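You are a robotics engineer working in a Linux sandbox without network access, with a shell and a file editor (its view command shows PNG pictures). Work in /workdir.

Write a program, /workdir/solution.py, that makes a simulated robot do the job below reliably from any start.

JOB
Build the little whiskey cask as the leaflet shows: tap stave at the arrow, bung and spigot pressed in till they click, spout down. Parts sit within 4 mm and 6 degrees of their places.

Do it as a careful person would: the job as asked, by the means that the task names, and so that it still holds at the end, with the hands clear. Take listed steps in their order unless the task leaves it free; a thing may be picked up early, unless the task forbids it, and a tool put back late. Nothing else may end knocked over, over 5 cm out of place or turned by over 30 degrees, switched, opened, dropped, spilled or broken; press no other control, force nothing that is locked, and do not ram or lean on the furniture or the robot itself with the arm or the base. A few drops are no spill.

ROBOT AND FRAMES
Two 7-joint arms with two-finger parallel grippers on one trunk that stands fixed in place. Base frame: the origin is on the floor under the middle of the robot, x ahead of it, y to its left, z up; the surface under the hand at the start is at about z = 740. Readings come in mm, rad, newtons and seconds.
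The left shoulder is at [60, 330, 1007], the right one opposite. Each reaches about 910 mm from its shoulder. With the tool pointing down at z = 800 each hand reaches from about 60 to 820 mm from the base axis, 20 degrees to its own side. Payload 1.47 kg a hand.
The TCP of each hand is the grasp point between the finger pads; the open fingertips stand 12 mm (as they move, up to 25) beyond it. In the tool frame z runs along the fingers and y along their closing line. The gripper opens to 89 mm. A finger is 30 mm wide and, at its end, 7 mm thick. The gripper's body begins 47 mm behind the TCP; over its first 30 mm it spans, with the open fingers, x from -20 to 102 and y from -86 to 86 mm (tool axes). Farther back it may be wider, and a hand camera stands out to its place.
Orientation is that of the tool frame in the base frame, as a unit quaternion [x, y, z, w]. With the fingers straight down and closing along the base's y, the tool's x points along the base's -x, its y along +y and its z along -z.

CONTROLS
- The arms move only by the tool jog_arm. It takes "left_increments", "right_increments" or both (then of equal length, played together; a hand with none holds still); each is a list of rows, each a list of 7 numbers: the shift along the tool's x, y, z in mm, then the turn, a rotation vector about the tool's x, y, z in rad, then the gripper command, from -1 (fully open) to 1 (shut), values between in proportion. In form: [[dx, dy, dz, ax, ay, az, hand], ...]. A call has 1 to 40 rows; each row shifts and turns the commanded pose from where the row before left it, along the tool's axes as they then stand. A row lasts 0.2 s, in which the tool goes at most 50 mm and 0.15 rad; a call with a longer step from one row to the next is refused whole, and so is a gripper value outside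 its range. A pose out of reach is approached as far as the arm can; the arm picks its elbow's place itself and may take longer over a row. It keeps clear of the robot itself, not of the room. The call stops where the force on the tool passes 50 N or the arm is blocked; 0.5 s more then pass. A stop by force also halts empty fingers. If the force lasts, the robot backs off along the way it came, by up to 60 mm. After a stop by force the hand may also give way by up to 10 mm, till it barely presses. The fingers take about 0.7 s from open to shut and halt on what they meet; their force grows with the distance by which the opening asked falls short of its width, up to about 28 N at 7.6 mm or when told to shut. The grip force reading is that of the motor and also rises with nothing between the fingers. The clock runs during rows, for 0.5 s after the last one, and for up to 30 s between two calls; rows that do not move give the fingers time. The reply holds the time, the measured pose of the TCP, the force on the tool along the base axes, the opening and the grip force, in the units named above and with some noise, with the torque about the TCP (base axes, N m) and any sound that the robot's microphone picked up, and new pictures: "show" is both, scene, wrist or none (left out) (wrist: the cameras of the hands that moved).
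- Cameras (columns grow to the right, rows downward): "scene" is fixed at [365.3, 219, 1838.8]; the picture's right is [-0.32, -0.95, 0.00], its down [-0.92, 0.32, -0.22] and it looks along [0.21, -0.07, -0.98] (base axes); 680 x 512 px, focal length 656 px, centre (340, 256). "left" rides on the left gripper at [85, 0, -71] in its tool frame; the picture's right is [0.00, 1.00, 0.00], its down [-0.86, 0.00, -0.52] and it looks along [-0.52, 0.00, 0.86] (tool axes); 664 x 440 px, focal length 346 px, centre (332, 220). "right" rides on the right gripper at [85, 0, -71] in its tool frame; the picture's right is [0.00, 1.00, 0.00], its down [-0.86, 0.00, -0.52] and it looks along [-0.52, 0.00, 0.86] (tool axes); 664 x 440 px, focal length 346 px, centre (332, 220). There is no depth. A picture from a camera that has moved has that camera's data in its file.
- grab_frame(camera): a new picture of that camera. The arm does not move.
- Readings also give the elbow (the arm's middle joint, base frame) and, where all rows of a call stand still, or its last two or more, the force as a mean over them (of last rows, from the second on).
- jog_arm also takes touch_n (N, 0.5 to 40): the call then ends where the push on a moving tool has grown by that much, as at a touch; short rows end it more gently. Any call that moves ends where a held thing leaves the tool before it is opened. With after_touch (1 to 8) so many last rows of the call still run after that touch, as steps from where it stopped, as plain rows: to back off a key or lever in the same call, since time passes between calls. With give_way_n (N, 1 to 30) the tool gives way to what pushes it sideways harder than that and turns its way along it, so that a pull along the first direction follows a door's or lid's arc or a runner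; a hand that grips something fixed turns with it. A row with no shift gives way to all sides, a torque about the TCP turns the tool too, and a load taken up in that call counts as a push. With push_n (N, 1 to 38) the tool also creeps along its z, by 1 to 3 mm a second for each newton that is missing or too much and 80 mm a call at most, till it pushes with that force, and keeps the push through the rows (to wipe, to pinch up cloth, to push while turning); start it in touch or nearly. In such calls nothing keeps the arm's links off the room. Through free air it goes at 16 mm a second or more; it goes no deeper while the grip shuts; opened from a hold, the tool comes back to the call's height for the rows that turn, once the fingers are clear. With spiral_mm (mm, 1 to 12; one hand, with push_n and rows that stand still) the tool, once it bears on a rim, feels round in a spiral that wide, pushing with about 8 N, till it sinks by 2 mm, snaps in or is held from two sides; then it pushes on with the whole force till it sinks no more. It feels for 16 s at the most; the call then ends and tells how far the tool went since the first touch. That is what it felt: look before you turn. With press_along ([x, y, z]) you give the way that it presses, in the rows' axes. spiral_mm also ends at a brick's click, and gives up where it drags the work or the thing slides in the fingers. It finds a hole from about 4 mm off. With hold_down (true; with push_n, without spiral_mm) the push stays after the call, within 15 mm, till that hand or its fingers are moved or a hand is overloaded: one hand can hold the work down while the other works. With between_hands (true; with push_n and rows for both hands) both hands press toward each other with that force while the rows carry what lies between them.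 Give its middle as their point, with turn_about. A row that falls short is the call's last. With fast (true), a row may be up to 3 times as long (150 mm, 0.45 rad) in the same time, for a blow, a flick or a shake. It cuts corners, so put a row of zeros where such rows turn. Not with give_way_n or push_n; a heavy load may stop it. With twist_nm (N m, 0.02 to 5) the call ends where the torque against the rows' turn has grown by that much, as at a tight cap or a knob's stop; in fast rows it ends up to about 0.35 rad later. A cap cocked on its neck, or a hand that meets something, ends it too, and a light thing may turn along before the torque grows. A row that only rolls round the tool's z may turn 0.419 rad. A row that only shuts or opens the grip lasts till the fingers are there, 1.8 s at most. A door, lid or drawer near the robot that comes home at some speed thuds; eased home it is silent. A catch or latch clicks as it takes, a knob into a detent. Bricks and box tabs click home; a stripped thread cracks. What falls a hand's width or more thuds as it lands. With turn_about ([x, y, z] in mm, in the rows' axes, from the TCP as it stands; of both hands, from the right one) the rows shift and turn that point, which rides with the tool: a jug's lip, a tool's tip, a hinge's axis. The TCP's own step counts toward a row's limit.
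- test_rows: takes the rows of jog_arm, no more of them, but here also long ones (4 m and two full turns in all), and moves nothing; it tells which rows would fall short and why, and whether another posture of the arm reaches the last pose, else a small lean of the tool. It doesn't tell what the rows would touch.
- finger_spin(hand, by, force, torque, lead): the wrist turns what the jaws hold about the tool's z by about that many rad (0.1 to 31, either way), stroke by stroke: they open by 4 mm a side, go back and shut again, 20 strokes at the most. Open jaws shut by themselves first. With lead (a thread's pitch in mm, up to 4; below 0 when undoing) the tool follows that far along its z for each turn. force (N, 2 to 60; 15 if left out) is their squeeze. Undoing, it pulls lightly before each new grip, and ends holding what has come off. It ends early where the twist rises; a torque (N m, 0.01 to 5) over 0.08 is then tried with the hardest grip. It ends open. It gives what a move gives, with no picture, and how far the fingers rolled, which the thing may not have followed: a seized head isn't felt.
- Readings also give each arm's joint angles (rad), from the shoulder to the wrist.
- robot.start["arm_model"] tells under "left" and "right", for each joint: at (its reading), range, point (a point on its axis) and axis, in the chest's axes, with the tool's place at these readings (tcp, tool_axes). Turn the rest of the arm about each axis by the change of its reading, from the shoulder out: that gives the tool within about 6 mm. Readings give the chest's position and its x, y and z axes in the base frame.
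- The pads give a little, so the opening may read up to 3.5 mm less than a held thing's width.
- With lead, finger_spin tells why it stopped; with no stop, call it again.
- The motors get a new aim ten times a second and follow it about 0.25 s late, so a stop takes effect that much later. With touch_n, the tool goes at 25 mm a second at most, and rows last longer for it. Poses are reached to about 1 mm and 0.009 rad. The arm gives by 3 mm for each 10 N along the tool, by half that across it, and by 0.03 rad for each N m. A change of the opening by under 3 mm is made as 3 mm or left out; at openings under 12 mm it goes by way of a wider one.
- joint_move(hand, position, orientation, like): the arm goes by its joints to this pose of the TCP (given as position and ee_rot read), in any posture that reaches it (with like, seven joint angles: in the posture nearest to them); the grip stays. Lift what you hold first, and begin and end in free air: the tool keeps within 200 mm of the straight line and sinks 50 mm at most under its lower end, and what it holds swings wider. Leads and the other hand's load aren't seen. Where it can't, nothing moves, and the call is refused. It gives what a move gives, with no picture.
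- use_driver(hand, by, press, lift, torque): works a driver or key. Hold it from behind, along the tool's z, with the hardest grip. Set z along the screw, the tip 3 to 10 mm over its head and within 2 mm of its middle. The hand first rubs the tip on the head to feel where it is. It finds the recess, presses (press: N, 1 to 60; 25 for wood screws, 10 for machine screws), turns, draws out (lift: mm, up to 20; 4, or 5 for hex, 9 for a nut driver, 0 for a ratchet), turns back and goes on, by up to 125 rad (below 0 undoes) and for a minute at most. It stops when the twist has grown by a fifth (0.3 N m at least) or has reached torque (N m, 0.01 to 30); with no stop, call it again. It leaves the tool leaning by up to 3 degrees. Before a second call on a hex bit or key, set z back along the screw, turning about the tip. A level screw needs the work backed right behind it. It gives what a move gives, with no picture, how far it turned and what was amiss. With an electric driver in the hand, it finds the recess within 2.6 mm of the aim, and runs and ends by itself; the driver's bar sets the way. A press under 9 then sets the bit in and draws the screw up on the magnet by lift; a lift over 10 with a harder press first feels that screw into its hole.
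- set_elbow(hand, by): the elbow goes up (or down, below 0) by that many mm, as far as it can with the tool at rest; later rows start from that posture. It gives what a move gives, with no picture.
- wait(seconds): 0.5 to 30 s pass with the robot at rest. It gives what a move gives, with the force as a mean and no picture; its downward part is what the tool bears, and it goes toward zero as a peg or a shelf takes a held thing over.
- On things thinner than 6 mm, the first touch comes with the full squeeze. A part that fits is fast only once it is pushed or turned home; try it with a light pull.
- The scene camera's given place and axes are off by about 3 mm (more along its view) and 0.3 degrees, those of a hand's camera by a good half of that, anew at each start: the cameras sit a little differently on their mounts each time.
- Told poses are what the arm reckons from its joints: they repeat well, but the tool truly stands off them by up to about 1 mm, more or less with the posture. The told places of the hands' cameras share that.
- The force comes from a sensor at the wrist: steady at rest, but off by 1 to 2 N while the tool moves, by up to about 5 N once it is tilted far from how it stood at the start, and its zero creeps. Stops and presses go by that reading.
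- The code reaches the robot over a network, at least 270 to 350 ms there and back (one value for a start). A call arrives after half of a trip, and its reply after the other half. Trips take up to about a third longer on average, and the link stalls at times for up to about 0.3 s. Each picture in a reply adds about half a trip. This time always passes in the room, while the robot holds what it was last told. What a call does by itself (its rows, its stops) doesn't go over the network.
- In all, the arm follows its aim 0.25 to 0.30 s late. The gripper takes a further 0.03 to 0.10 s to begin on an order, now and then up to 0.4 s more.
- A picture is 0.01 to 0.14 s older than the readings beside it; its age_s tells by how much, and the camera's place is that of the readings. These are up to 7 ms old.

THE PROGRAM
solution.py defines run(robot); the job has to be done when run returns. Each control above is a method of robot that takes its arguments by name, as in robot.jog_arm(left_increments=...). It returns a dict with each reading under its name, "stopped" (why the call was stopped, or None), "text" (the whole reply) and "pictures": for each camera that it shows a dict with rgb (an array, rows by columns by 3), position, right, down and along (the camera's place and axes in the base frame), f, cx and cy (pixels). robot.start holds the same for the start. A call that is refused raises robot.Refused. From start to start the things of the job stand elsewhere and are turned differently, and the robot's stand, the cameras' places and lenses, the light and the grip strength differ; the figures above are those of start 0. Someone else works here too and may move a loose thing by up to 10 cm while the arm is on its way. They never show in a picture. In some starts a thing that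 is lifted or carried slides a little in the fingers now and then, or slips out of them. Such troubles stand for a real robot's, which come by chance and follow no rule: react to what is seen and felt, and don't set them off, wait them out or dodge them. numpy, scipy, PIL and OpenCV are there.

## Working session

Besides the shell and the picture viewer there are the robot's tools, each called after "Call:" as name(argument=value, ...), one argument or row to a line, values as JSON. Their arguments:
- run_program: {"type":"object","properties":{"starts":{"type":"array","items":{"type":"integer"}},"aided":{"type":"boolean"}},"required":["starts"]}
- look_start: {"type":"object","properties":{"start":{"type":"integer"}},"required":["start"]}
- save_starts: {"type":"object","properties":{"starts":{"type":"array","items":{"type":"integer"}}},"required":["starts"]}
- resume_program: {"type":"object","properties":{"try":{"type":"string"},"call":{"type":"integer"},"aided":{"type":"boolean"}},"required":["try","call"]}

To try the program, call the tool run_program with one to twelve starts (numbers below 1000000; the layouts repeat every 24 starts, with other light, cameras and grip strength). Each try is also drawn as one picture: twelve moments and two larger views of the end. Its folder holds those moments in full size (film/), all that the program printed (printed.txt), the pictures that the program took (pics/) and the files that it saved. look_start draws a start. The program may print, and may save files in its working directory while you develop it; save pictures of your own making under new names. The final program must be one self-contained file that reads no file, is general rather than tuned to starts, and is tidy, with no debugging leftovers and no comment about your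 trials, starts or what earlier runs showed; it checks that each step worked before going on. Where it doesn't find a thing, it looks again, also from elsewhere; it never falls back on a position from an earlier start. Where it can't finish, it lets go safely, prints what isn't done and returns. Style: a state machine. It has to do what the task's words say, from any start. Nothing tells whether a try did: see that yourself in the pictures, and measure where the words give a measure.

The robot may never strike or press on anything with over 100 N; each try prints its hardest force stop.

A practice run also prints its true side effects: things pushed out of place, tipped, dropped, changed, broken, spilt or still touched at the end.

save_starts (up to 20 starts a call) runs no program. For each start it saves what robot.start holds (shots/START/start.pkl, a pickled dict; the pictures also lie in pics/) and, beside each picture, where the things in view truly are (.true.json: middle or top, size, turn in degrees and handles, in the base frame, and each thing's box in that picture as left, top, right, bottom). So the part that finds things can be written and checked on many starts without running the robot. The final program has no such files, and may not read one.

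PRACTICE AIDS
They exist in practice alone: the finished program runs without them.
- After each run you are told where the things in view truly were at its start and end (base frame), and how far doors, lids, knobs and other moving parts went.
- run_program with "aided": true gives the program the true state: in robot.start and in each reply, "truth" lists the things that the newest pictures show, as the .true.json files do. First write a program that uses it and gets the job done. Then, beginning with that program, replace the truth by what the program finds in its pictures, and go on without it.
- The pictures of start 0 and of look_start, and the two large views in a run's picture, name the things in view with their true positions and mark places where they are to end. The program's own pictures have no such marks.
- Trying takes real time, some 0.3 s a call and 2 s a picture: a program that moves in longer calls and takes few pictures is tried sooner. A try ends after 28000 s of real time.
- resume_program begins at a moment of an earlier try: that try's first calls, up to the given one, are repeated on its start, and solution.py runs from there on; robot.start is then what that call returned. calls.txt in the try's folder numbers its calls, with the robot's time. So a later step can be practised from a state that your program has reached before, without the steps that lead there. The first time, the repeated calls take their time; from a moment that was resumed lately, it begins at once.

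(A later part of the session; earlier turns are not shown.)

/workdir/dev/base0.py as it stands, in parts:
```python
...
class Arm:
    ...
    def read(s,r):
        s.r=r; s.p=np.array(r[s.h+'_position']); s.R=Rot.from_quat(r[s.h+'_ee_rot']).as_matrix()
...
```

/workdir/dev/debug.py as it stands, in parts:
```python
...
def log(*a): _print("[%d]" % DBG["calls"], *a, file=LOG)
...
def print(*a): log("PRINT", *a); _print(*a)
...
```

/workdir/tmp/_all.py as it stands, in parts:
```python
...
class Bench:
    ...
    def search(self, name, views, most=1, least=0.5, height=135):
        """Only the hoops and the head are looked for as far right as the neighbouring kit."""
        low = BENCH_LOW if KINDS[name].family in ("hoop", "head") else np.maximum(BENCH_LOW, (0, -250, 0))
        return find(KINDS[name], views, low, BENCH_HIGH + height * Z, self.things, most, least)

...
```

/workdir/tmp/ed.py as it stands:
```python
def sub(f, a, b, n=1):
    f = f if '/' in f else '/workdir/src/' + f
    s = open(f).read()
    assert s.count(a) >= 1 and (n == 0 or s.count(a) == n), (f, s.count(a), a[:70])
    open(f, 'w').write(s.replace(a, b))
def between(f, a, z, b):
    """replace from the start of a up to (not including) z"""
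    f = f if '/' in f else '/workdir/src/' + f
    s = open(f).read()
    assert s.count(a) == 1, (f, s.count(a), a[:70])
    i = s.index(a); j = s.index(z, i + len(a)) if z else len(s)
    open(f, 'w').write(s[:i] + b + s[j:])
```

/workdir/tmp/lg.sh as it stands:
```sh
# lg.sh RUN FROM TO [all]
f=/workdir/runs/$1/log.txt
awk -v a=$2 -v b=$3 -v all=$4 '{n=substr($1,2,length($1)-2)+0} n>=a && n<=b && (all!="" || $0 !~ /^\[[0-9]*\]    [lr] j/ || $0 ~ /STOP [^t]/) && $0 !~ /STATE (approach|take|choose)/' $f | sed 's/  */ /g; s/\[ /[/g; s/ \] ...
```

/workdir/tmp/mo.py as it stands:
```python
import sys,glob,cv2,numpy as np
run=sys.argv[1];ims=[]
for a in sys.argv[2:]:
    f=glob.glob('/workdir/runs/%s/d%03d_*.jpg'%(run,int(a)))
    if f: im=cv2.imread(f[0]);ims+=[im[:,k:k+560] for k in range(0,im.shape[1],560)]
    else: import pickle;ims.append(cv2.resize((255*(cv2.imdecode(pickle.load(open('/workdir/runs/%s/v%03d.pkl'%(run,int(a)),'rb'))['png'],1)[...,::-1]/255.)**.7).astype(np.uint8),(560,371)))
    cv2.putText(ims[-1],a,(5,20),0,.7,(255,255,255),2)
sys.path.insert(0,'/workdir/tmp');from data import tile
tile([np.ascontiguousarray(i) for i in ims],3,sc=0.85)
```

```bash
cd /workdir; cat src/60_grasp.py
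```

```text
# ---------------------------------------------------------------- ways to take hold of a thing

TIP_GAP = 1.2
SPAN = 62.0  # between two fingertips that press on a thing to slide it


class Grasp:
    """A way to hold a thing: the tool's pose in the thing's frame, the width it closes to, and what speaks against it.

    From a final grasp the thing can go into its place; from any other it has to be set down and taken anew.
    """

    def __init__(self, t, width, cost, final):
        self.pose, self.width, self.cost, self.final = t, width, cost, final
        self.opening = self.posture = self.above = self.poses = None


class Slide:
    """A way to slide a lying thing to a goal pose under two fingertips."""

    def __init__(self, goal, cost, posture, above, poses):
        self.goal, self.cost, self.posture, self.above, self.poses = goal, cost, posture, above, poses


def pinch(point, across, way, width, cost=0.0, final=False):
    """The two grasps that close along across and reach along way with their fingertips to the point."""
    for sign in (1, -1):
        t = pose(point, frame(way, np.cross(sign * np.asarray(across, float), way)))
        yield Grasp(backed(t, fingertip(width)), width, cost, final)


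def leaning(corner, ahead, lean, width, cost, final):
    """Grasps from above that lean in a level direction, given by the fingertips' lower corner."""
    edge = np.cos(lean) * ahead + np.sin(lean) * Z
    return pinch(corner + 15.6 * edge * (1 if lean >= 0 else -1), np.cross(Z, ahead), np.sin(lean) * ahead - np.cos(lean) * Z,
                 width, cost, final)


def spun(grasps, count):
    return [Grasp(turn(2, 2 * np.pi * k / count) @ g.pose, g.width, g.cost, g.final) for g in grasps for k in range(count)]


def stave_grasps(aside):
    """By the faces of its top, so far aside of its middle, to set it in; by its edges or faces to move it."""
    grasps = [g for depth in (27, 21) for g in pinch((aside, -2.7, 62.5 - depth), Y, -Z, 11.6, (27 - depth) / 8, True)]
    for lean in rad([10, 30, 45, 60, 75, 90, 110, 130, 150]):
        for face, height in itertools.product((1, -1), (-44, -30, -18, -10, -3, 4, 11, 18, 25, 32, 40)):
            way = face * np.sin(lean) * Y - np.cos(lean) * Z
            cost = 1.5 + abs(height) / 80 + 0.8 * np.sin(lean) ** 4
            grasps += pinch((0, 2, height) + way * (12 / max(np.sin(lean), 0.5)), X, way, 44.0 - abs(height) / 14, cost)
    for lean, height in itertools.product(rad([-130, -80, -50, -25, 0, 25, 50, 80, 130]), (46, 16, -3, -40)):
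        way = np.sin(lean) * X - np.cos(lean) * Z
        grasps += pinch((0, -2, height) + way * 10, Y, way, 15.0 - abs(height) / 14, 1.8)
    return grasps


def hoop_grasps(radius):
    """By the wall."""
    return spun([g for lean in rad([0, -8, 8, -15, 15]) for g in
                 leaning(np.array([radius - 2.2, 15.6 * np.cos(lean) * (-1 if lean >= 0 else 1), 2.6 - 5 * abs(lean)]),
                         Y, lean, 4.4, 8 * abs(lean), True)], 16)


def head_grasps():
    """By the knob; or, to turn it over, by the plug on its underside."""
    grasps = [g for lean in rad([0, 12, 24, 36, 48]) for g in
              leaning(np.array([0, -max(2.3, 15.6 - 26 * lean), 15.6]), Y, lean, 31.8, 1.5 * lean, True)]
    for lean in rad([38, 50, 62]):
        grasps += [Grasp(turn(0, np.pi) @ g.pose, g.width, g.cost, False) for g in leaning(-6.7 * Z, Y, lean, 81.5, 2, False)]
    return spun(grasps, 12)


def bung_grasps():
    """By the cap, the fingers clear of the shank, to set it in; else across its middle or by its ends."""
    grasps = []
    for lean in rad([0, 15, 30, 45, 60, 75]):
        grasps += leaning(np.array([0, -max(4, 15.6 - 22 * lean), 1.5 - 6 * lean]), Y, lean, 23.4, 1.2 * lean, True)
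    for lean in rad([45, 70, 90, 110, 135, 160, 180]):
        way = np.sin(lean) * Y - np.cos(lean) * Z
        grasps += pinch(6.5 * Z + 9 * way, X, way, 23.4, 1.5)
    return spun(grasps + list(pinch(0.5 * Z + 8 * Y, Z, Y, 29, 1.8)), 24)


def spigot_grasps():
    """By the sides of its body, clear of the shank, to set it in; else by its sides or its ends."""
    grasps = []
    for lean, back in itertools.product(rad([0, 8, 16, 24, 32]), (0, 6, 12)):
        corner = np.array([-3 - back - 31.2 * np.cos(lean), 0, -6.4])
        grasps += leaning(corner, X, lean, 15.6, back / 10 + lean, True)
    for lean in rad(np.arange(0, 360, 22.5)):
        ways = np.sin(lean) * X - np.cos(lean) * Z, np.sin(lean) * Y - np.cos(lean) * Z
        grasps += pinch(-13.5 * X + 6 * ways[0], Y, ways[0], 15.6, 1.5)
        grasps += pinch(-4.8 * X + 6 * ways[1], X, ways[1], 44.4, 2.5)
    return grasps


@functools.cache
def grasps_of(kind, aside=0.0):
    makers = {"stave": lambda: stave_grasps(aside), "hoop": lambda: hoop_grasps(kind.box[1, 0]),
              "head": head_grasps, "bung": bung_grasps, "spigot": spigot_grasps}
    return makers[kind.family]()


def squared(kind, t):
    """A tool's pose in a round thing's frame, spun so that it closes along the thing's x."""
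    return turn(2, -bearing(t[:3, 1])) @ t if kind.round else t


def bite(kind, grasp):
    """The grasp centred on what lies between its pads, with the poorness of that hold added to its cost; or None."""
    points, tip = apply(inv(grasp.pose), kind.skin), fingertip(grasp.width)
    points = points[(np.abs(points[:, 0]) < 16.5) & (np.abs(points[:, 1]) < grasp.width / 2 + 7)
                    & (points[:, 2] < tip + 0.7) & (points[:, 2] > tip - 39)]
    sure = points[(np.abs(points[:, 0]) < 14.5) & (points[:, 2] < tip - 2.2)]
    if len(sure) < 10:
        return None
    low, high = sure[:, 1].min(), sure[:, 1].max()
    give = 1.5 if kind.family == "hoop" else 0.45
    patches = [sure[np.abs(sure[:, 1] - side) < give][:, ::2] for side in (low, high)]
    spread = min(norm(np.ptp(patch, axis=0)) for patch in patches)
    depth = min(tip - patch[:, 1].min() for patch in patches)
    askew = norm(np.maximum(0, np.maximum(patches[0].min(0) - patches[1].max(0), patches[1].min(0) - patches[0].max(0))))
    snag = np.ptp(points[:, 1]) - (high - low)  # by how much wider it is just at the pads' edges
    if snag > 3 or askew > 2 or not -7 < high - low - grasp.width < 3:
        return None
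    cost = grasp.cost + 6 / (spread + 2) + 0.2 * max(0, 7 - depth) + max(0, snag - give)
    return Grasp(grasp.pose @ pose(Y * (low + high) / 2), high - low, cost, grasp.final)


def fitted_in(thing, grasp, room):
    """The grasp drawn back as far as the fingers need, with the widest opening that has room; or None."""
    best, steepness = None, max(0.4, -(thing.pose @ grasp.pose)[2, 2])
    for play in (16, 9, 5):
        g, opening = grasp.pose, min(WIDE, grasp.width + play)
        for _ in range(5):
            gap = room.fingers(thing.pose @ g, opening, grasp.width - 2)
            if gap > TIP_GAP - 0.1:
                break
            g = backed(g, max((TIP_GAP - gap) / steepness, 1.5 * (gap < 0.5)))
        held = bite(thing.kind, Grasp(g, grasp.width, grasp.cost + 0.15 * grasp.final * apart(g, grasp.pose)[0], grasp.final))
        if held is None:
            continue
        tool, held.opening = thing.pose @ held.pose, min(WIDE, held.width + play)
        beside = min(room.fingers(backed(tool, by), held.opening) for by in (3, 20, 45))
        if room.fingers(tool, held.opening, held.width - 2) > 0.6 and beside > 0.8:
            held.cost += 2.5 / min(beside, 3.5) + 4 / play
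            if best is None or held.cost < best.cost:
                best = held
            if beside > 3:
                break
    return best


def way_out(thing, room, tool):
    """The direction in which the thing lifts free of its neighbours, or None."""
    near = apply(inv(thing.pose), room.patch(thing.middle, thing.kind.size / 2 + 15, fine=True).T)
    low, high = thing.kind.box + (2.0 if thing.kind.size < 100 else 4.0) * np.array([[1], [-1]])
    if thing.kind.family == "stave":
        high[1] = 0.5
    near = near[~((near > low) & (near < high)).all(1)]
    ways = [Z, -tool[:3, 2], thing.pose[:3, 2] * np.sign(thing.pose[2, 2])]
    for way in ways[::-1] if thing.tilt < 0.3 else ways:
        swept = near - np.arange(3, 40, 3)[:, None, None] * (way @ thing.pose[:3, :3])
        if way[2] > 0.4 and ((swept > low) & (swept < high)).all(2).any(0).sum() < 3:
            return way
    return None


def with_moves(arm, thing, grasp, room):
    """Adds the moves in and out to a fitted grasp; gives whether the arm can make them."""
    tool, kind = thing.pose @ grasp.pose, thing.kind
    gap = min(room.body(backed(tool, by), grasp.opening) for by in (0, 35, 70))
    own = min(box_distance(body_boxes(grasp.width), grasp.pose, kind.dots.T, 5) - 3,
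              box_distance(finger_boxes(grasp.opening), grasp.pose, kind.skin.T, 2))
    way = way_out(thing, room, tool) if gap > 1.5 and own > 0.3 else None
    if way is None:
        return False
    grasp.above, free = backed(tool, 75), shifted(tool, 25 * way)
    inward = unit((arm.chain.shoulder - tool[:3, 3]) * (1, 1, 0))
    for rise, back in ((50, 0), (50, 15), (90, 0), (90, 30), (130, 0), (130, 40), (50, 0)):
        grasp.poses = [tool, free, shifted(free, rise * Z + back * inward)]
        if room.load(grasp.poses[2], Thing(kind, inv(grasp.pose))) > 20 and arm.chain.slack(grasp.poses[2]) > 8:
            break
    gap = min(gap, *(room.body(t, grasp.width) for t in line(tool, grasp.poses[2], 35)))
    grasp.posture, cost = arm.posture(room, grasp.above, grasp.poses) if gap > 1.5 else (None, np.inf)
    grasp.cost += cost + 4 / np.clip(gap, 1.5, 12) - 0.33
    return grasp.posture is not None


def best_grasp(arm, thing, grasps, room, finish, ceiling=np.inf):
    """The cheapest grasp that the arm can take, counting what finish says it costs to go on from it; or None."""
    tools = thing.pose @ np.array([grasp.pose for grasp in grasps])
    possible = (tools[:, 2, 2] < -0.25) & (arm.chain.slack(tools @ pose(-3 * Z)) > 0)
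    queue = [(grasps[k].cost + 1.2 + arm.shuns(tools[k]), k, 0, grasps[k]) for k in np.flatnonzero(possible)]
    heapq.heapify(queue)
    while queue and queue[0][0] < ceiling:
        _, k, stage, grasp = heapq.heappop(queue)
        if stage == 0:
            grasp = fitted_in(thing, grasp, room) if room.body(backed(tools[k], 12), grasp.width + 5, 5) > 0 else None
            if grasp is None:
                continue
            grasp.cost += arm.shuns(tools[k])
        elif stage == 1:
            if not with_moves(arm, thing, grasp, room):
                continue
        elif stage == 2:
            grasp.cost += finish(grasp)
        else:
            return grasp
        heapq.heappush(queue, (grasp.cost, k, stage + 1, grasp))
    return None


def propped_by(thing, others):
    """Whether the thing would stay as it is with only the bench and these others to rest on."""
    skin = thing.skin[::2]
    touching = skin[:, 2] < TABLE + 2.5
    for other in others:
        if norm(other.middle - thing.middle) < (other.kind.size + thing.kind.size) / 2:
            touching |= other.kind.tree.query(apply(inv(other.pose), skin), distance_upper_bound=2.8)[0] < 2.8
    toward = (skin[touching] - thing.middle)[:, :2] @ ring(1, 0, 12)[:, :2].T
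    return touching.any() and toward.max(0).min() > -1.5


# ---------------------------------------------------------------- sliding a thing to where it can be taken

def slid(thing, angle, shift, share=1.0):
    """The motion that turns a thing about its upright middle and shifts it."""
    return pose(thing.middle + share * shift) @ turn(2, share * angle) @ pose(-thing.middle)


def press_points(thing, shift):
    """Pairs of points on top of a lying thing for two fingertips, with a cost for each pair."""
    if thing.kind.family == "stave":
        across = unit(np.cross(thing.pose[:3, 2], Z))
        pairs = [(apply(thing.pose, np.outer((middle - SPAN / 2, middle + SPAN / 2), Z)) - 7 * across * (across @ unit(shift)),
                  abs(middle) / 25) for middle in (0, -22, 22)]
    else:
        radius = thing.kind.box[1, 0] - (1.2 if thing.kind.family == "hoop" else 10)
        pairs = [(thing.middle + radius * heading(angle + np.arcsin(SPAN / 2 / radius) * np.array([-1, 1])), 0)
                 for angle in np.arange(8) * np.pi / 4]
    skin = thing.skin
    for points, cost in pairs:
        points[:, 2] = [skin[norm((skin - point)[:, :2]) < 3, 2].max(initial=0) for point in points]
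        if abs(points[0, 2] - points[1, 2]) < 0.4 * SPAN and points[:, 2].min() > TABLE:
            yield points, cost


def slide_moves(arm, thing, angle, shift, room):
    """The handiest Slide that turns and shifts the thing so, or None."""
    count = int(max(norm(shift) / 3, abs(angle) / 0.055)) + 1
    motions = np.array([slid(thing, angle, shift, k / count) for k in range(count + 1)])
    options, best = [], None
    for (a, b), cost in press_points(thing, shift):
        along = unit(b - a)
        aside = unit(np.cross(along, Z))
        for lean, sign in itertools.product(rad([-52, -36, -20, 20, 36, 52]), (1, -1)):
            way = np.sin(lean) * aside + np.cos(lean) * np.cross(along, aside)
            r = frame(way, np.cross(sign * along, way))
            tool = pose((a + b) / 2, r) @ pose((15.5 * np.sign(r[2, 0]), 0, -fingertip(SPAN - 7)))
            options.append((cost + abs(abs(lean) - 0.5) + arm.shuns(tool), motions @ tool))
    for cost, poses in sorted(options, key=lambda option: option[0]):
        if (best is None or cost < best.cost) and arm.chain.slack(poses).min() > 4:
            some = list(poses[np.unique(np.linspace(0, count, 5).astype(int))])
            above, away = (shifted(backed(t, 45), 35 * Z) for t in (poses[0], poses[-1]))
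            if all(room.fingers(t, SPAN - 7) > 2 and room.body(t, SPAN - 7) > 6 for t in [above, *some, away]):
                q, extra = arm.posture(room, above, some + [away])
                if q is not None and (best is None or cost + extra < best.cost):
                    best = Slide(motions[-1] @ thing.pose, cost + extra, q, above, list(poses))
    return best


def best_slide(arm, thing, grasps, room, plan):
    """A slide after which plan finds a grasp; failing that, one that brings the thing nearer; or None."""
    dots, options = thing.dots, []
    sunk = np.maximum(room.buried(dots), 0)
    tips = np.array([apply(g.pose, grid((-12, 12), (-g.width / 2 - 8, g.width / 2 + 8), [fingertip(g.width) - 7])) for g in grasps])
    held, costs = np.array([g.pose for g in grasps]), np.array([g.cost for g in grasps])
    shifts = [np.zeros(3)] + [length * way for length in (14, 35, 70, 110) for way in ring(1, 0, 12) @ about(2, bearing(thing.pose[:3, 2])).T]
    for angle, shift in itertools.product(rad([0, -30, 30, -55, 55]), shifts):
        path = [apply(slid(thing, angle, shift, share), dots) for share in np.linspace(0.1, 1, 10)]
        buried = room.buried(np.array(path))
        if (angle or shift.any()) and ((buried > np.maximum(2.5, sunk.max() + 1)).sum(1) <= 2).all():
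            goal = slid(thing, angle, shift) @ thing.pose
            tools = goal @ held
            fine = (arm.chain.slack(tools) > 12) & (tools[:, 2, 2] < -0.55) & (room.buried(apply(goal, tips)).max(1) < 0)
            nearer = norm((thing.middle - arm.chain.shoulder)[:2]) - norm((thing.middle + shift - arm.chain.shoulder)[:2])
            cost = costs[fine].min() + 6 / np.sqrt(fine.sum()) if fine.any() else 20 - nearer / 10
            options.append((cost + abs(angle) + norm(shift) / 70, angle, shift, nearer))
    fallback, tries = None, 0
    for _, angle, shift, nearer in sorted(options, key=lambda option: option[0])[:60]:
        slide = slide_moves(arm, thing, angle, shift, room)
        if slide is not None:
            if tries < 10 and plan(Thing(thing.kind, slide.goal)) is not None:
                return slide
            tries += 1
            fallback = slide if fallback is None and nearer > 25 else fallback
            if tries >= 10 and fallback is not None:
                break
    return fallback
```

```bash
cd /workdir/tmp; sed -i "s#f = f if '/' in f else '/workdir/src/' + f#f = f if '/' in f else '/workdir/src/' + f + ('' if f.endswith('.py') else '.py')#" ed.py; python3 x2.py; cd ..; ls runs/021_start273 | grep -E '^d(41|42|43|55|56|59|60)' | tr '\n' ' '; grep -E "^(42[3-9]) " runs/021_start273/calls.txt | cut -c1-200; W=170 bash tmp/lg.sh 021_start273 545 650 | grep -E "TAKE|refit|feel|PRINT"; python3 tmp/mo.py 021_start273 418 419 430 431
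```

```text
d413_refit.jpg d419_refit.jpg d431_refit.jpg d551_refit.jpg d563_refit.jpg d591_refit.jpg d593_refit.jpg d605_refit.jpg 423 796.9 s jog_arm
424 798.0 s jog_arm
425 800.6 s jog_arm
426 806.3 s jog_arm
427 808.6 s jog_arm
428 809.0 s grab_frame
429 811.6 s jog_arm
[547] refit oak stave True 0.70 [781.4 219.8 749.5] tilt 90.8 [0.5 -0.4 0.3 -0.2 2.3 -0.1] ERR [-1.6 -1.2 1.5]
[551] refit oak stave True 0.67 [781.5 220.4 749.6] tilt 90.8 [0.1 0.6 0. -0.1 -0.1 -0.] ERR [-1.5 -0.6 1.6]
[551] TAKE left oak stave [782. 220. 750.] tilt 91 cost 0.3 SLIDE [4.1 13.4 0. -0. 0. 30.]
[557] feel left 6.0
[563] refit oak stave False 0.67 [786.4 232.2 748.4] tilt 91.4 [0. 0. 0. 0. 0. 0.] ERR [0.4 6.2 0.4]
[563] PRINT slide: the oak stave didn't slide as it should
[591] refit oak stave True 0.62 [785.1 226.2 749.1] tilt 90.2 [0. 0.4 -0.1 -0.4 0.5 -0.1] ERR [-0.9 0.2 1.1]
[593] refit oak stave True 0.65 [784.9 226.1 749.5] tilt 90.4 [-0.2 -0.1 0.4 -0.3 -0.8 -0.1] ERR [-1.1 0.1 1.5]
[593] TAKE left oak stave [785. 226. 750.] tilt 90 cost 0.5 SLIDE [2.8 13.7 0. 0. -0. 30.]
[599] feel left 5.5
[605] refit oak stave False 0.65 [787.5 238.3 748.7] tilt 90.8 [0. 0. 0. -0. -0. 0.] ERR [-5.5 1.3 0.7]
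[605] PRINT slide: the oak stave didn't slide as it should
[633] refit oak stave True 0.67 [792.2 236.8 749.] tilt 90.1 [0. 0.3 -0.1 -0. 2.2 -0.] ERR [-0.8 -0.2 1.]
[633] TAKE left oak stave [792. 237. 749.] tilt 90 cost 0.3 SLIDE [5.6 69.8 0. -0. 0. -30.]
[639] feel left 6.3
[645] refit oak stave False 0.67 [799.7 304.3 748.6] tilt 90.3 [0. 0. 0. 0. 0. -0.] ERR [5.7 0.3 0.6]
[645] PRINT slide: the oak stave didn't slide as it shouldTraceback (most recent call last):
  File "/workdir/tmp/mo.py", line 6, in <module>
    else: import pickle;ims.append(cv2.resize((255*(cv2.imdecode(pickle.load(open('/workdir/runs/%s/v%03d.pkl'%(run,int(a)),'rb'))['png'],1)[...,::-1]/255.)**.7).astype(np.uint8),(560,371)))
                                                                             ~~~~^^^^^^^^^^^^^^^^^^^^^^^^^^^^^^^^^^^^^^^^^^^^^^^^
FileNotFoundError: [Errno 2] No such file or directory: '/workdir/runs/021_start273/v418.pkl'
```

```bash
cd /workdir; python3 tmp/mo.py 021_start273 419 431 551 563 593 605
```

```text
(no output)
```

View /workdir/tmp/a.png

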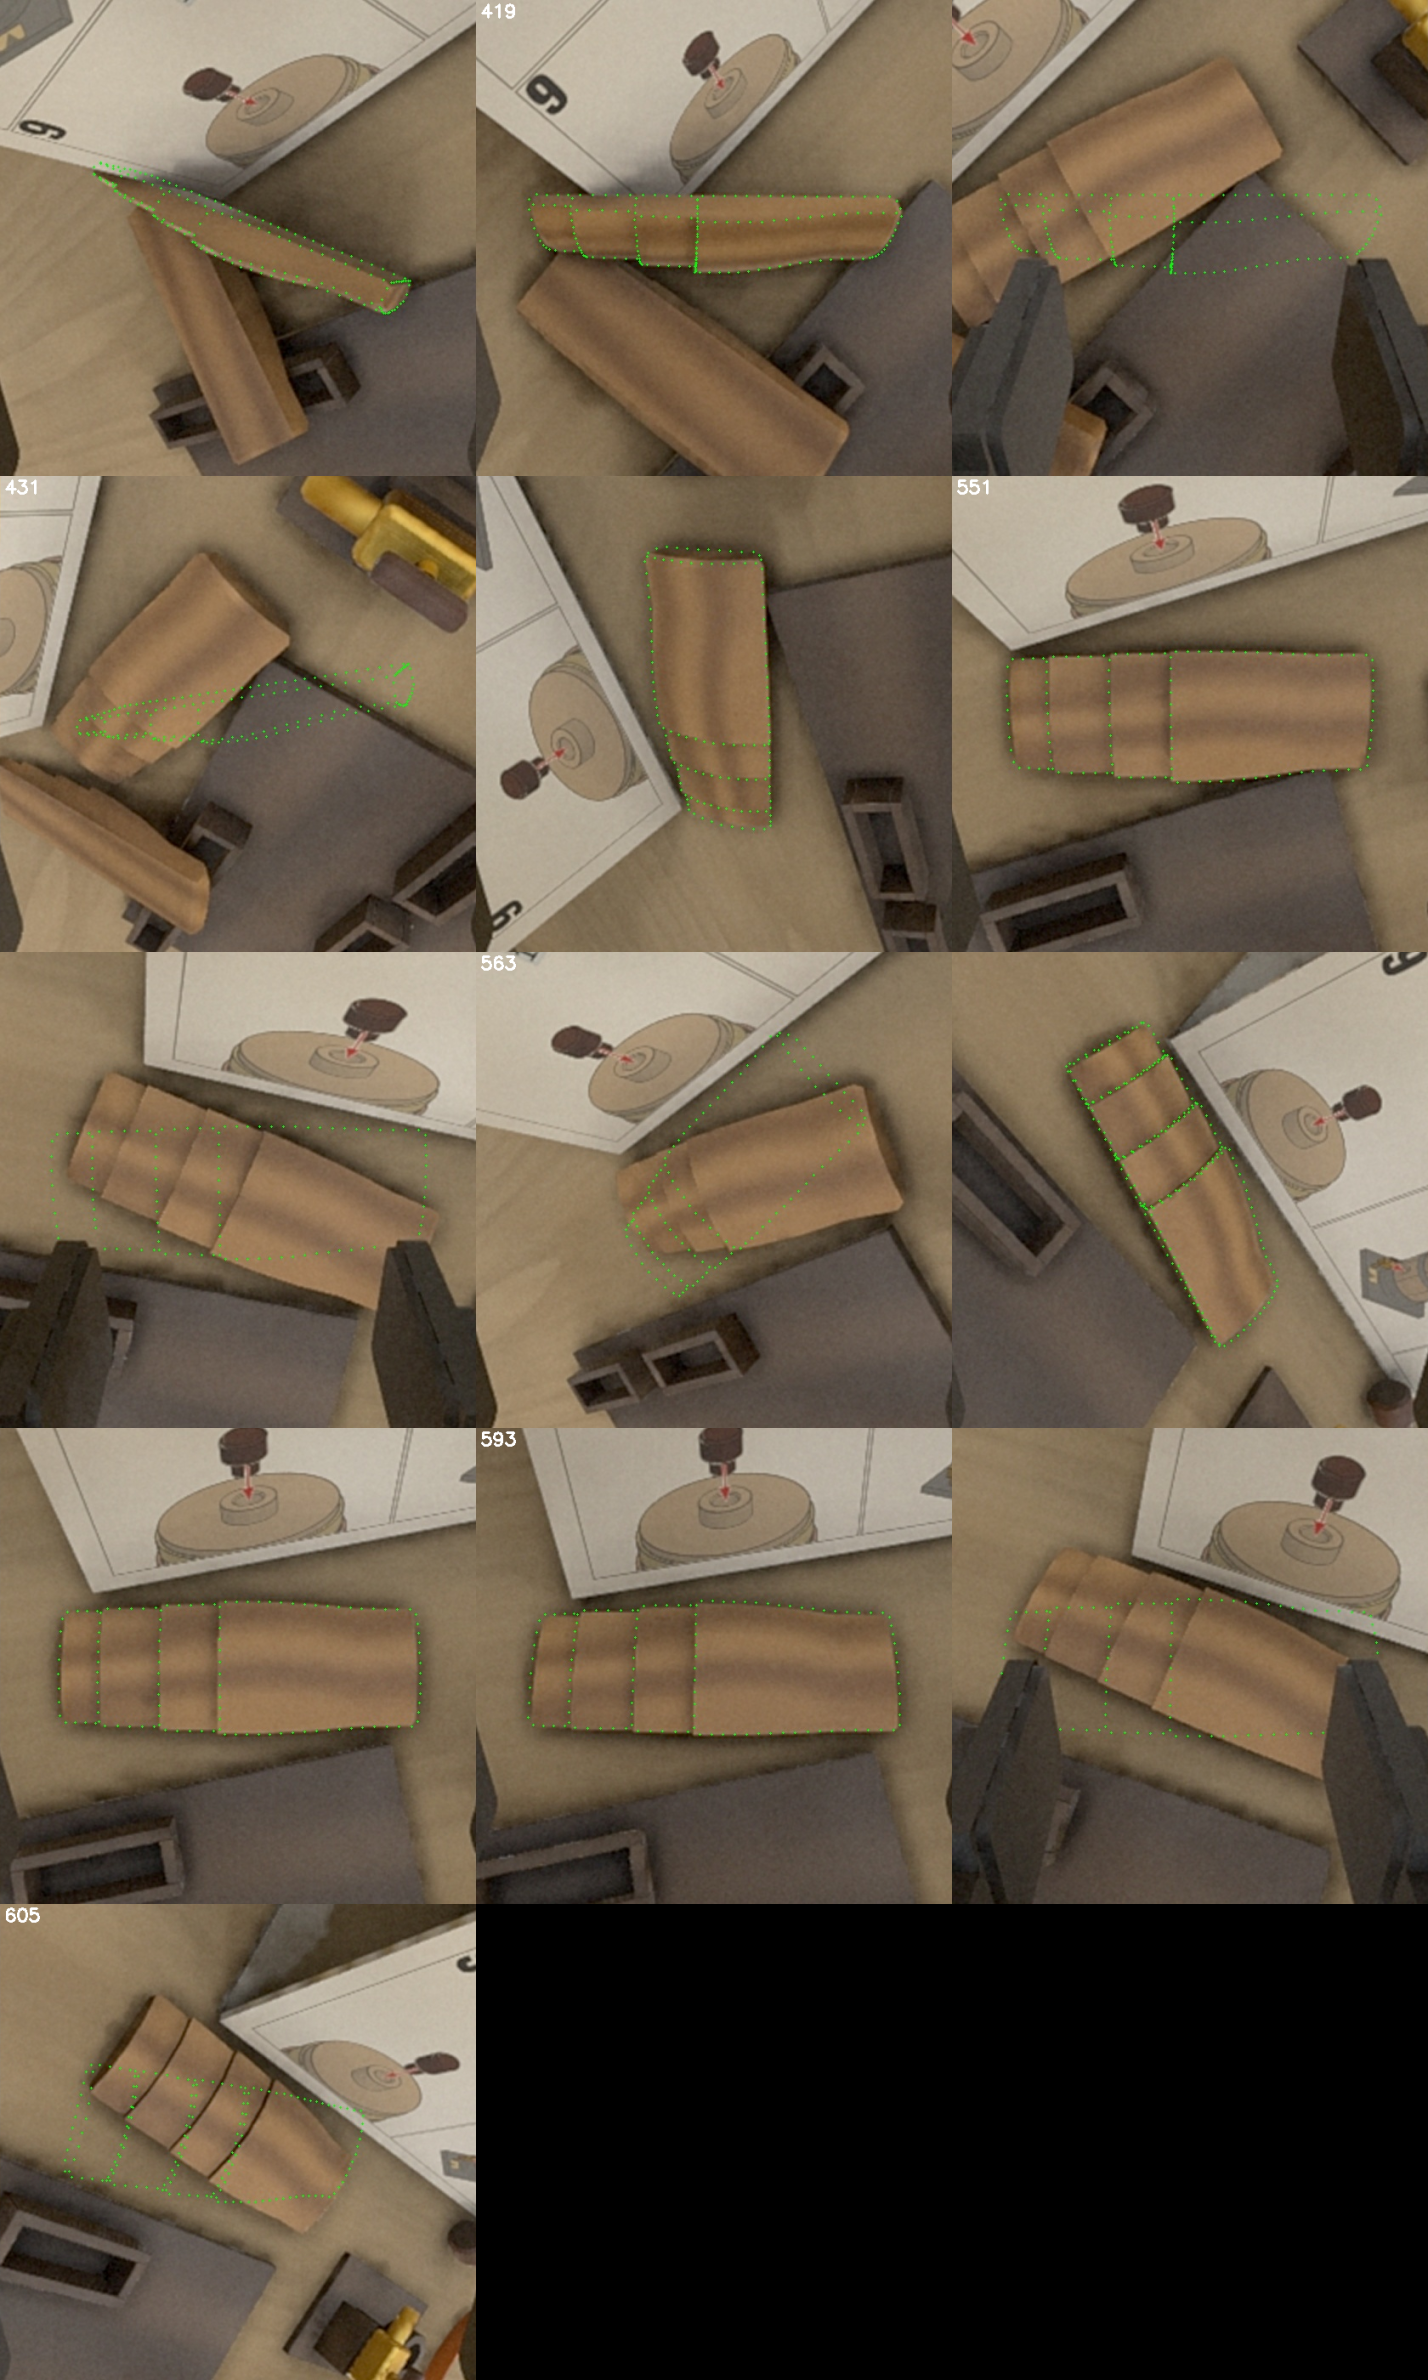

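```bash
cd /workdir; W=175 bash tmp/lg.sh 021_start303 325 380 | grep -E "TAKE|refit oak|feel|PRINT|grip"| head -14; echo; W=175 bash tmp/lg.sh 021_start303 555 581 | grep -E "TAKE|load|refit oak|feel|PRINT"; echo; W=175 bash tmp/lg.sh 021_start273 205 232 | grep -E "TAKE|load|refit oak|feel|PRINT"; W=150 bash tmp/lg.sh 021_start303 336 338 all | head; W=150 bash tmp/lg.sh 021_start303 377 379 all | head -5
```

```text
[329] refit oak stave True 0.68 [664.1 203.1 748.5] tilt 89.7 [1.2 -0.5 -0. -0.3 0.2 -0.] ERR [0.1 1.1 0.5]
[329] TAKE left oak stave [664. 203. 749.] tilt 90 cost 8.6 final 0 width 34.8 open 50.8 at [0. -31.9 49.1] way [0. 0.97 -0.26] down 15
[335] feel left -0.8
[337] PRINT take: the oak stave isn't between the fingers as it should be
[368] refit oak stave True 0.67 [665.2 202.4 748.5] tilt 89.6 [1.1 -0.5 -0. -1.1 0.7 0.5] ERR [0.2 0.4 0.5]
[372] refit oak stave True 0.59 [665.4 202.7 748.5] tilt 89.6 [0.2 0.3 -0. 0.1 0. -0.1] ERR [0.4 0.7 0.5]
[372] TAKE left oak stave [665. 203. 749.] tilt 90 cost 8.6 final 0 width 34.8 open 50.8 at [0. -31.6 49.] way [0. 0.97 -0.26] down 15
[376] feel left 0.1
[378] PRINT take: the oak stave isn't between the fingers as it should be

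[555] TAKE left oak stave [779. 375. 749.] tilt 89 cost 8.5 final 0 width 36.3 open 45.3 at [0. -30.5 -9.3] way [0. 0.97 -0.26] down 15
[561] feel left 0.1
[570] load 0.63 [0.5 0.2 1.6 -0. -0.5 0.1] ERR [0.2 -0.5 -0.3]
[574] load 0.65 [-0.2 0.1 0.1 0. -0.3 -0.1] ERR [0.1 -1.1 -0.3]
[576] feel left 0.6
[580] refit oak stave False 0.65 [399.9 299.7 802.2] tilt 0.1 [0. 0. 0. -0. -0. 0.] ERR [44.9 55.7 54.2]
[580] PRINT set_down: the oak stave didn't stay as it was set down

[207] refit oak stave True 0.66 [544.4 250.5 762.4] tilt 71.8 [0.4 -0.7 0. -0.4 -0.1 -0.1] ERR [-0.6 -0.5 0.4]
[207] TAKE left oak stave [544. 250. 762.] tilt 72 cost 4.5 final 0 width 45.2 open 61.2 at [0. -8.4 -7.6] way [0. 0.71 -0.71] down 27
[213] feel left -0.3
[219] load 0.47 [2.8 -0. 1.9 -0.6 -4.3 1.1] ERR [-1.5 0.6 -0.]
[223] load 0.46 [0.9 0. -0.2 -0. 0.4 0.1] ERR [-1.2 0.6 0.7]
[227] feel left 2.6
[231] refit oak stave False 0.46 [419.9 259.9 804.3] tilt 0.3 [0. 0. 0. 0. -0. -0.] ERR [43.9 -65.1 56.3]
[231] PRINT set_down: the oak stave didn't stay as it was set down
[336] l jog_ 1 [616.5 214.8 780.4] w 0.0 F [-0.1 -0.1 0.3] t 573.2
[337] l jog_ 1 [616.5 214.8 780.3] w 51.1 F [0. 0. 0.1] t 574.6
[337] PRINT take: the oak stave isn't between the fingers as it should be
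[337] STATE recover built 6 real 678
[338] l jog_ 9 [597. 215.4 852.8] w 51.1 F [-0.1 -0.6 -0.3] t 577.3
[338] STATE survey built 6 real 681
[377] l jog_ 1 [616.8 209.1 780.7] w 0.0 F [0.1 -0.1 -0.1] t 652.1
[378] l jog_ 1 [616.8 209.1 780.7] w 51.1 F [0.2 -0.2 -0.2] t 653.5
[378] PRINT take: the oak stave isn't between the fingers as it should be
[378] STATE recover built 6 real 754
[379] l jog_ 9 [598.5 207.7 852.6] w 51.1 F [0. -0.1 0.1] t 656.1
```

```bash
cd /workdir; cat > tmp/tk.py <<'E'
"""outcome of every take, by cost"""
import re,sys,glob
rows=[]
for f in sorted(sum([glob.glob('/workdir/runs/%s*/log.txt'%a) for a in sys.argv[1:]],[])):
    L=open(f).read().split('\n');cur=None
    for l in L:
        m=re.match(r'\[(\d+)\] TAKE (\w+) (.*?) \[(.*?)\] tilt (\d+) cost ([\d.]+) (.*)',l)
        if m:
            cur=[f.split('/')[-2],int(m[1]),m[3],int(m[5]),float(m[6]),m[7],'ok'];rows.append(cur)
        elif cur and 'PRINT' in l and re.search(r'PRINT (take|slide|set_)',l):
            cur[6]=l.split('PRINT ')[1][:60];cur=None
        elif 'STATE choose' in l: cur=None
bad=[r for r in rows if r[6]!='ok']
print(len(rows),'takes',len(bad),'bad')
for r in bad: print(r[0][4:].replace('start',''),r[1],r[2][:5],'t',r[3],'c',r[4],re.sub(r'open [\d.]+ |width ','',r[5])[:62],'|',r[6])
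import numpy as np
c=np.array([r[4] for r in rows if 'SLIDE' not in r[5]]);ok=np.array([r[6]=='ok' for r in rows if 'SLIDE' not in r[5]])
for a,b in ((0,2),(2,4),(4,6),(6,8),(8,99)): print(a,b,((c>=a)&(c<b)).sum(),(~ok[(c>=a)&(c<b)]).sum())
E
python3 tmp/tk.py 020 021; python3 tmp/mo.py 021_start303 329 574 580
```

```text
159 takes 31 bad
241 202 oak s t 88 c 5.5 final 0 41.2 at [  0. -21.  41.] way [ 0.    0.71 -0.71] down  | take: the oak stave slipped out of the left hand
241 327 oak s t 0 c 1.9 final 1 11.5 at [-2.  -2.7 60.4] way [ 0.  0. -1.] down 0 | set_stave: the stave met something on its way down
242 105 oak s t 0 c 4.4 final 0 45.3 at [ 0.  -5.3  4.3] way [ 0.    0.71 -0.71] down  | set_down: the oak stave didn't stay as it was set down
242 161 oak s t 89 c 5.1 final 0 41.1 at [  0.  -19.2  47.7] way [ 0.    0.5  -0.87] do | set_down: the oak stave slipped out of the left hand
242 234 oak s t 0 c 1.8 final 1 11.5 at [-2.  -2.7 60.4] way [ 0.  0. -1.] down 0 | take: the oak stave slipped out of the left hand
242 391 oak s t 90 c 7.1 final 0 41.0 at [  0.  -21.   46.2] way [ 0.    0.97 -0.26] do | take: the oak stave slipped out of the left hand
242 493 oak s t 100 c 8.1 final 0 43.8 at [  0.  -17.4 -36.6] way [0.   0.5  0.87] down  | set_down: the oak stave slipped out of the left hand
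242 600 oak s t 90 c 7.2 final 0 43.8 at [  0.  -20.9  -3.9] way [ 0.    0.97 -0.26] do | set_down: the oak stave didn't stay as it was set down
242 684 oak s t 0 c 1.6 final 1 11.5 at [-2.  -2.7 60.4] way [ 0.  0. -1.] down 0 | set_stave: the oak stave isn't in its place
242 772 oak s t 0 c 1.8 final 1 11.5 at [ 0.  -2.7 60.4] way [ 0.  0. -1.] down 0 | set_stave: the oak stave isn't in its place
242 916 head t 0 c 1.8 final 1 31.6 at [ 0.   0.  40.1] way [ 0.  0. -1.] down 0 | set_head: the head slipped out of the right hand
242 978 head t 1 c 2.2 final 1 31.8 at [ 0.  -0.  42.8] way [ 0.18 -0.1  -0.98] down  | take: the fingers met something on the way to the head
242 1015 head t 1 c 2.1 final 1 31.8 at [ 0.   0.  42.8] way [ 0.1   0.18 -0.98] down  | take: the fingers met something on the way to the head
244 485 oak s t 90 c 10.8 final 0 36.0 at [  0.  -32.6  45. ] way [ 0.    0.87 -0.5 ] do | take: the oak stave isn't between the fingers as it should b
244 734 bung t 89 c 6.2 final 0 23.3 at [-5.2 19.3  6.5] way [ 0.26 -0.97 -0.  ] down  | set_down: the bung slipped out of the right hand
265 317 oak s t 0 c 1.9 final 1 11.5 at [-2.  -2.7 60.4] way [ 0.  0. -1.] down 0 | set_stave: the oak stave slipped out of the left hand
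265 797 spigo t 0 c 4.3 final 0 15.6 at [-21.9   0.   20.5] way [ 0.14  0.   -0.99] do | set_down: the spigot didn't stay as it was set down
273 207 oak s t 72 c 4.5 final 0 45.2 at [ 0.  -8.4 -7.6] way [ 0.    0.71 -0.71] down  | set_down: the oak stave didn't stay as it was set down
273 320 oak s t 89 c 4.8 final 0 41.1 at [  0.  -15.9  49.1] way [ 0.    0.5  -0.87] do | set_down: the oak stave slipped out of the left hand
273 419 oak s t 88 c 0.5 SLIDE [-50.8 -48.2   0.    0.    0.    0. ] | slide: the oak stave didn't slide as it should
273 551 oak s t 91 c 0.3 SLIDE [ 4.1 13.4  0.  -0.   0.  30. ] | slide: the oak stave didn't slide as it should
273 593 oak s t 90 c 0.5 SLIDE [ 2.8 13.7  0.   0.  -0.  30. ] | slide: the oak stave didn't slide as it should
273 633 oak s t 90 c 0.3 SLIDE [  5.6  69.8   0.   -0.    0.  -30. ] | slide: the oak stave didn't slide as it should
273 735 oak s t 0 c 1.8 final 1 11.5 at [ 0.  -2.7 60.4] way [ 0.  0. -1.] down 0 | set_stave: the oak stave slipped out of the left hand
303 171 oak s t 89 c 4.1 final 0 43.3 at [  0.  -16.9  29.7] way [ 0.    0.5  -0.87] do | take: the oak stave slipped out of the left hand
303 329 oak s t 90 c 8.6 final 0 34.8 at [  0.  -31.9  49.1] way [ 0.    0.97 -0.26] do | take: the oak stave isn't between the fingers as it should b
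303 372 oak s t 90 c 8.6 final 0 34.8 at [  0.  -31.6  49. ] way [ 0.    0.97 -0.26] do | take: the oak stave isn't between the fingers as it should b
303 444 oak s t 0 c 1.7 final 1 11.5 at [-2.  -2.7 60.4] way [ 0.  0. -1.] down 0 | set_stave: the oak stave slipped out of the left hand
303 555 oak s t 89 c 8.5 final 0 36.3 at [  0.  -30.5  -9.3] way [ 0.    0.97 -0.26] do | set_down: the oak stave didn't stay as it was set down
303 758 head t 0 c 2.0 final 1 31.6 at [ 0.  -0.  42.8] way [ 0.21 -0.   -0.98] down  | take: the head isn't between the fingers as it should be
303 928 spigo t 0 c 3.5 final 0 15.6 at [-18.6   0.   19.1] way [ 0.  0. -1.] down 0 | set_down: the spigot didn't stay as it was set down
0 2 64 8
2 4 25 4
4 6 40 7
6 8 12 3
8 99 14 5
```

View /workdir/tmp/a.png

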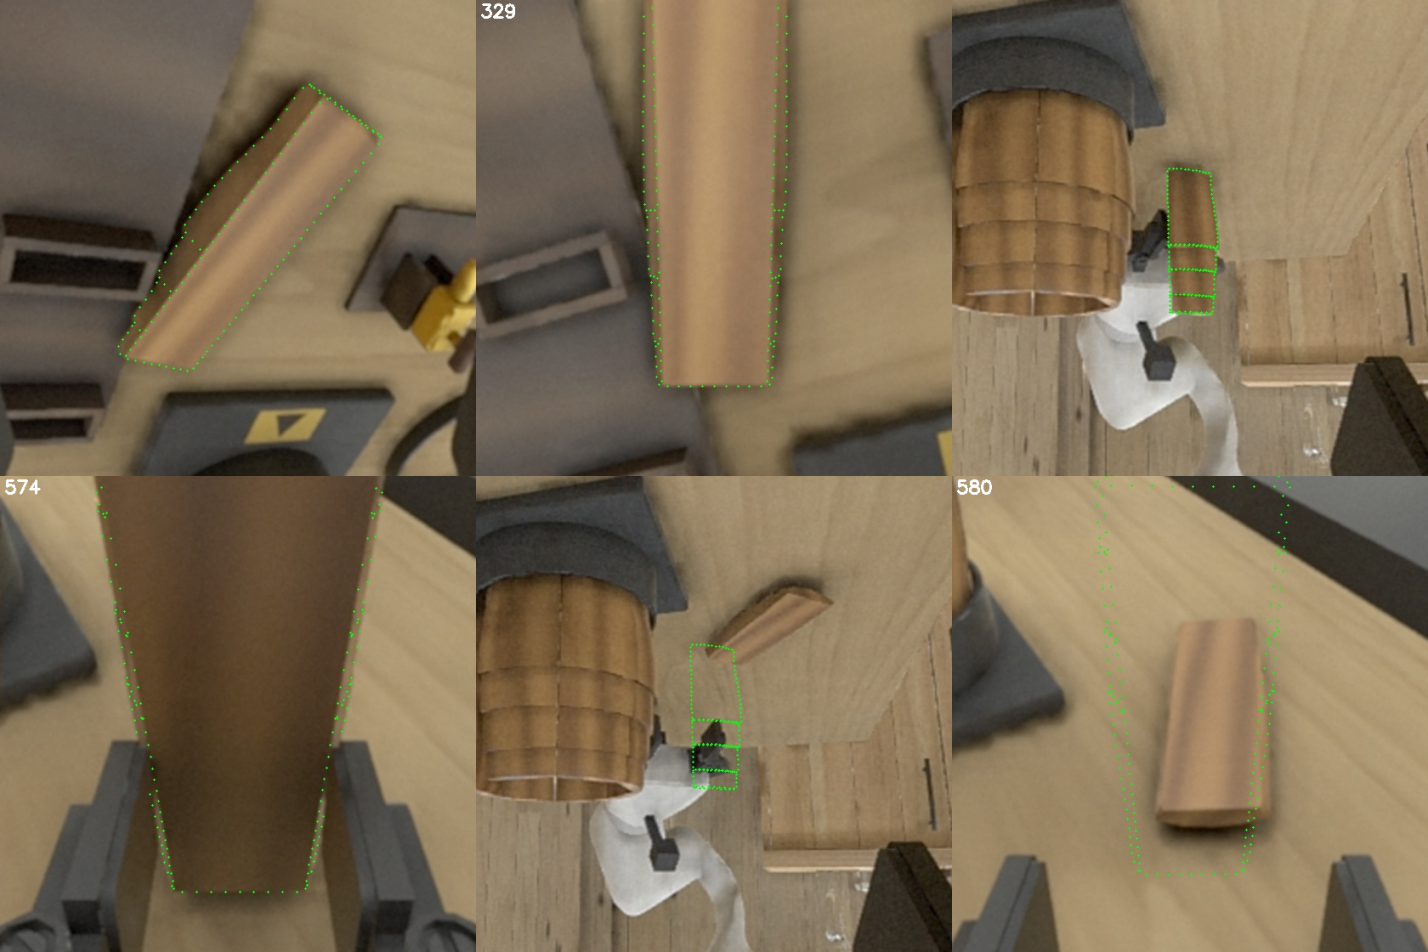

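```bash
cd /workdir; W=330 bash tmp/lg.sh 021_start303 870 884 all | cut -c1-330 | head -22; cat dev/exp.py | head -20; cat dev/build.py; cat tmp/sm.sh
```

```text
[870] l jog_ 7 T [477.2 115.2 942.3] w 23.6 F [0.3 -0.5 -0.8] t 1418.1 STOP touch
[870] feel left 4.9
[871] l jog_ 4 [476.4 113.8 936.1] w 23.6 F [1.5 0.6 7.3] t 1435.5 the left tool went since the first touch=[-1.2, -1.4, -5.2]
[872] l jog_ 1 [476.4 113.7 936.1] w 34.4 F [0.3 -0.3 -0.2] t 1437.2
[873] l jog_ 5 [476. 69.5 956.] w 34.4 F [0.2 -0.2 0.] t 1439.0
[875] refit bung True 0.60 [476.8 132.4 915.1] tilt 2.5 [0.2 0.6 -0. 1.9 -1. -7.8] ERR [-0.2 0.4 0.1]
[875] CONFIRM 12 ok ERR [-0.8 0.1 -5.2] stand ERR [-0.3 1.3 -0.2]
[875] STATE press_home built 13 real 1724
[876] l jog_ 1 [476. 69.7 956.] w 0.0 F [0.3 -0.3 0.] t 1441.5
[877] r join 0 [404.1 -91.3 952.2] w 88.7 F [-0.1 -0.5 0.5] t 1443.2
[877] PRINT press_home: joint_move was refused: it found no way there; nothing moved
[877] STATE recover built 13 real 1727
[877] STATE survey built 13 real 1727
[878] l join 0 [419.8 429.6 1099.3] w 0.0 F [0.6 0.1 0.] t 1448.1
[879] l join 0 [420.5 429.3 1030.] w 0.0 F [0.6 0.2 0.] t 1449.4
[880] r join 0 [406.8 -251.8 1012.3] w 88.7 F [-0.2 -0.4 0.4] t 1451.7
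[882] r jog_ 5 [577.2 -286.8 1012.] w 88.7 F [-0.1 -0.7 0.4] t 1454.2
[884] r jog_ 5 [724.1 -219.7 1008.1] w 88.7 F [-0.1 -0.4 0.3] t 1457.4
def exp(job, robot, real, state):
    log("cwd", os.getcwd())
    if int(job.left.tool[0, 3]) % 2:
        log("NO HOLD"); Job.hold_cask = lambda self, arm: None
    return state
import glob,sys
def source(upto='99'):
    return ''.join(open(f).read() for f in sorted(glob.glob('/workdir/src/[0-9]*.py')) if f.split('/')[-1][:2]<=upto)
if __name__=='__main__':
    s=source().rstrip('\n')+'\n'
    for f in sys.argv[1:]: s+='\n\n'+open(f).read()
    open('/workdir/solution.py','w').write(s); print(len(s.splitlines()),'lines')
# sm.sh RUN... : short story of runs
for r in "$@"; do echo "== $r"; python3 - /workdir/runs/$r/log.txt <<'P'
import re,sys,os
out=[]
for l in open(sys.argv[1]):
    l=re.sub(r' +',' ',l.rstrip()).replace('[ ','[').replace(' ]',']'); l=re.sub(r'\.([] ])',r'\1',l)
    m=re.match(r'\[(\d+)\] (\w+) ?(.*)',l)
    if not m:
        if 'Error' in l or 'solution.py' in l: out.append('\n'+l)
        continue
    n,k,t=m.groups()
    if k=='TAKE':
        g=re.match(r'(\w)\w+ (.*?) \[(\d+) (-?\d+) (\d+)\] tilt (\d+) cost (\S+) (.*)',t)
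        out.append(' %s:%s%s(%s,%s%s c%s)'%(n,g[1].upper(),{'oak stave':'','tap stave':'tap'}.get(g[2],g[2].split()[0]),g[3],g[4],' t'+g[6] if int(g[6])>5 else '',g[7].split('.')[0])+('S' if 'SLIDE' in t else '' if 'final 1' in t else '~'))
    elif k=='CONFIRM': out.append(' =>'+(t if os.environ.get('E') else ' '.join(t.split()[:2]).replace(' ok',''))+('\n' if os.environ.get('E') else ''))
    elif k in('PRINT','END','NO') or t.startswith("['") and k=='missing': out.append('\n  [%s] %s\n'%(n,t[:110] if k=='PRINT' else k+' '+t[:80]))
    elif k=='stand' and t.startswith('moved') and int(n)>45: out.append(' [%s stand %s]'%(n,t))
print(re.sub(r'\n+','\n',''.join(out)).strip())
P
done
```

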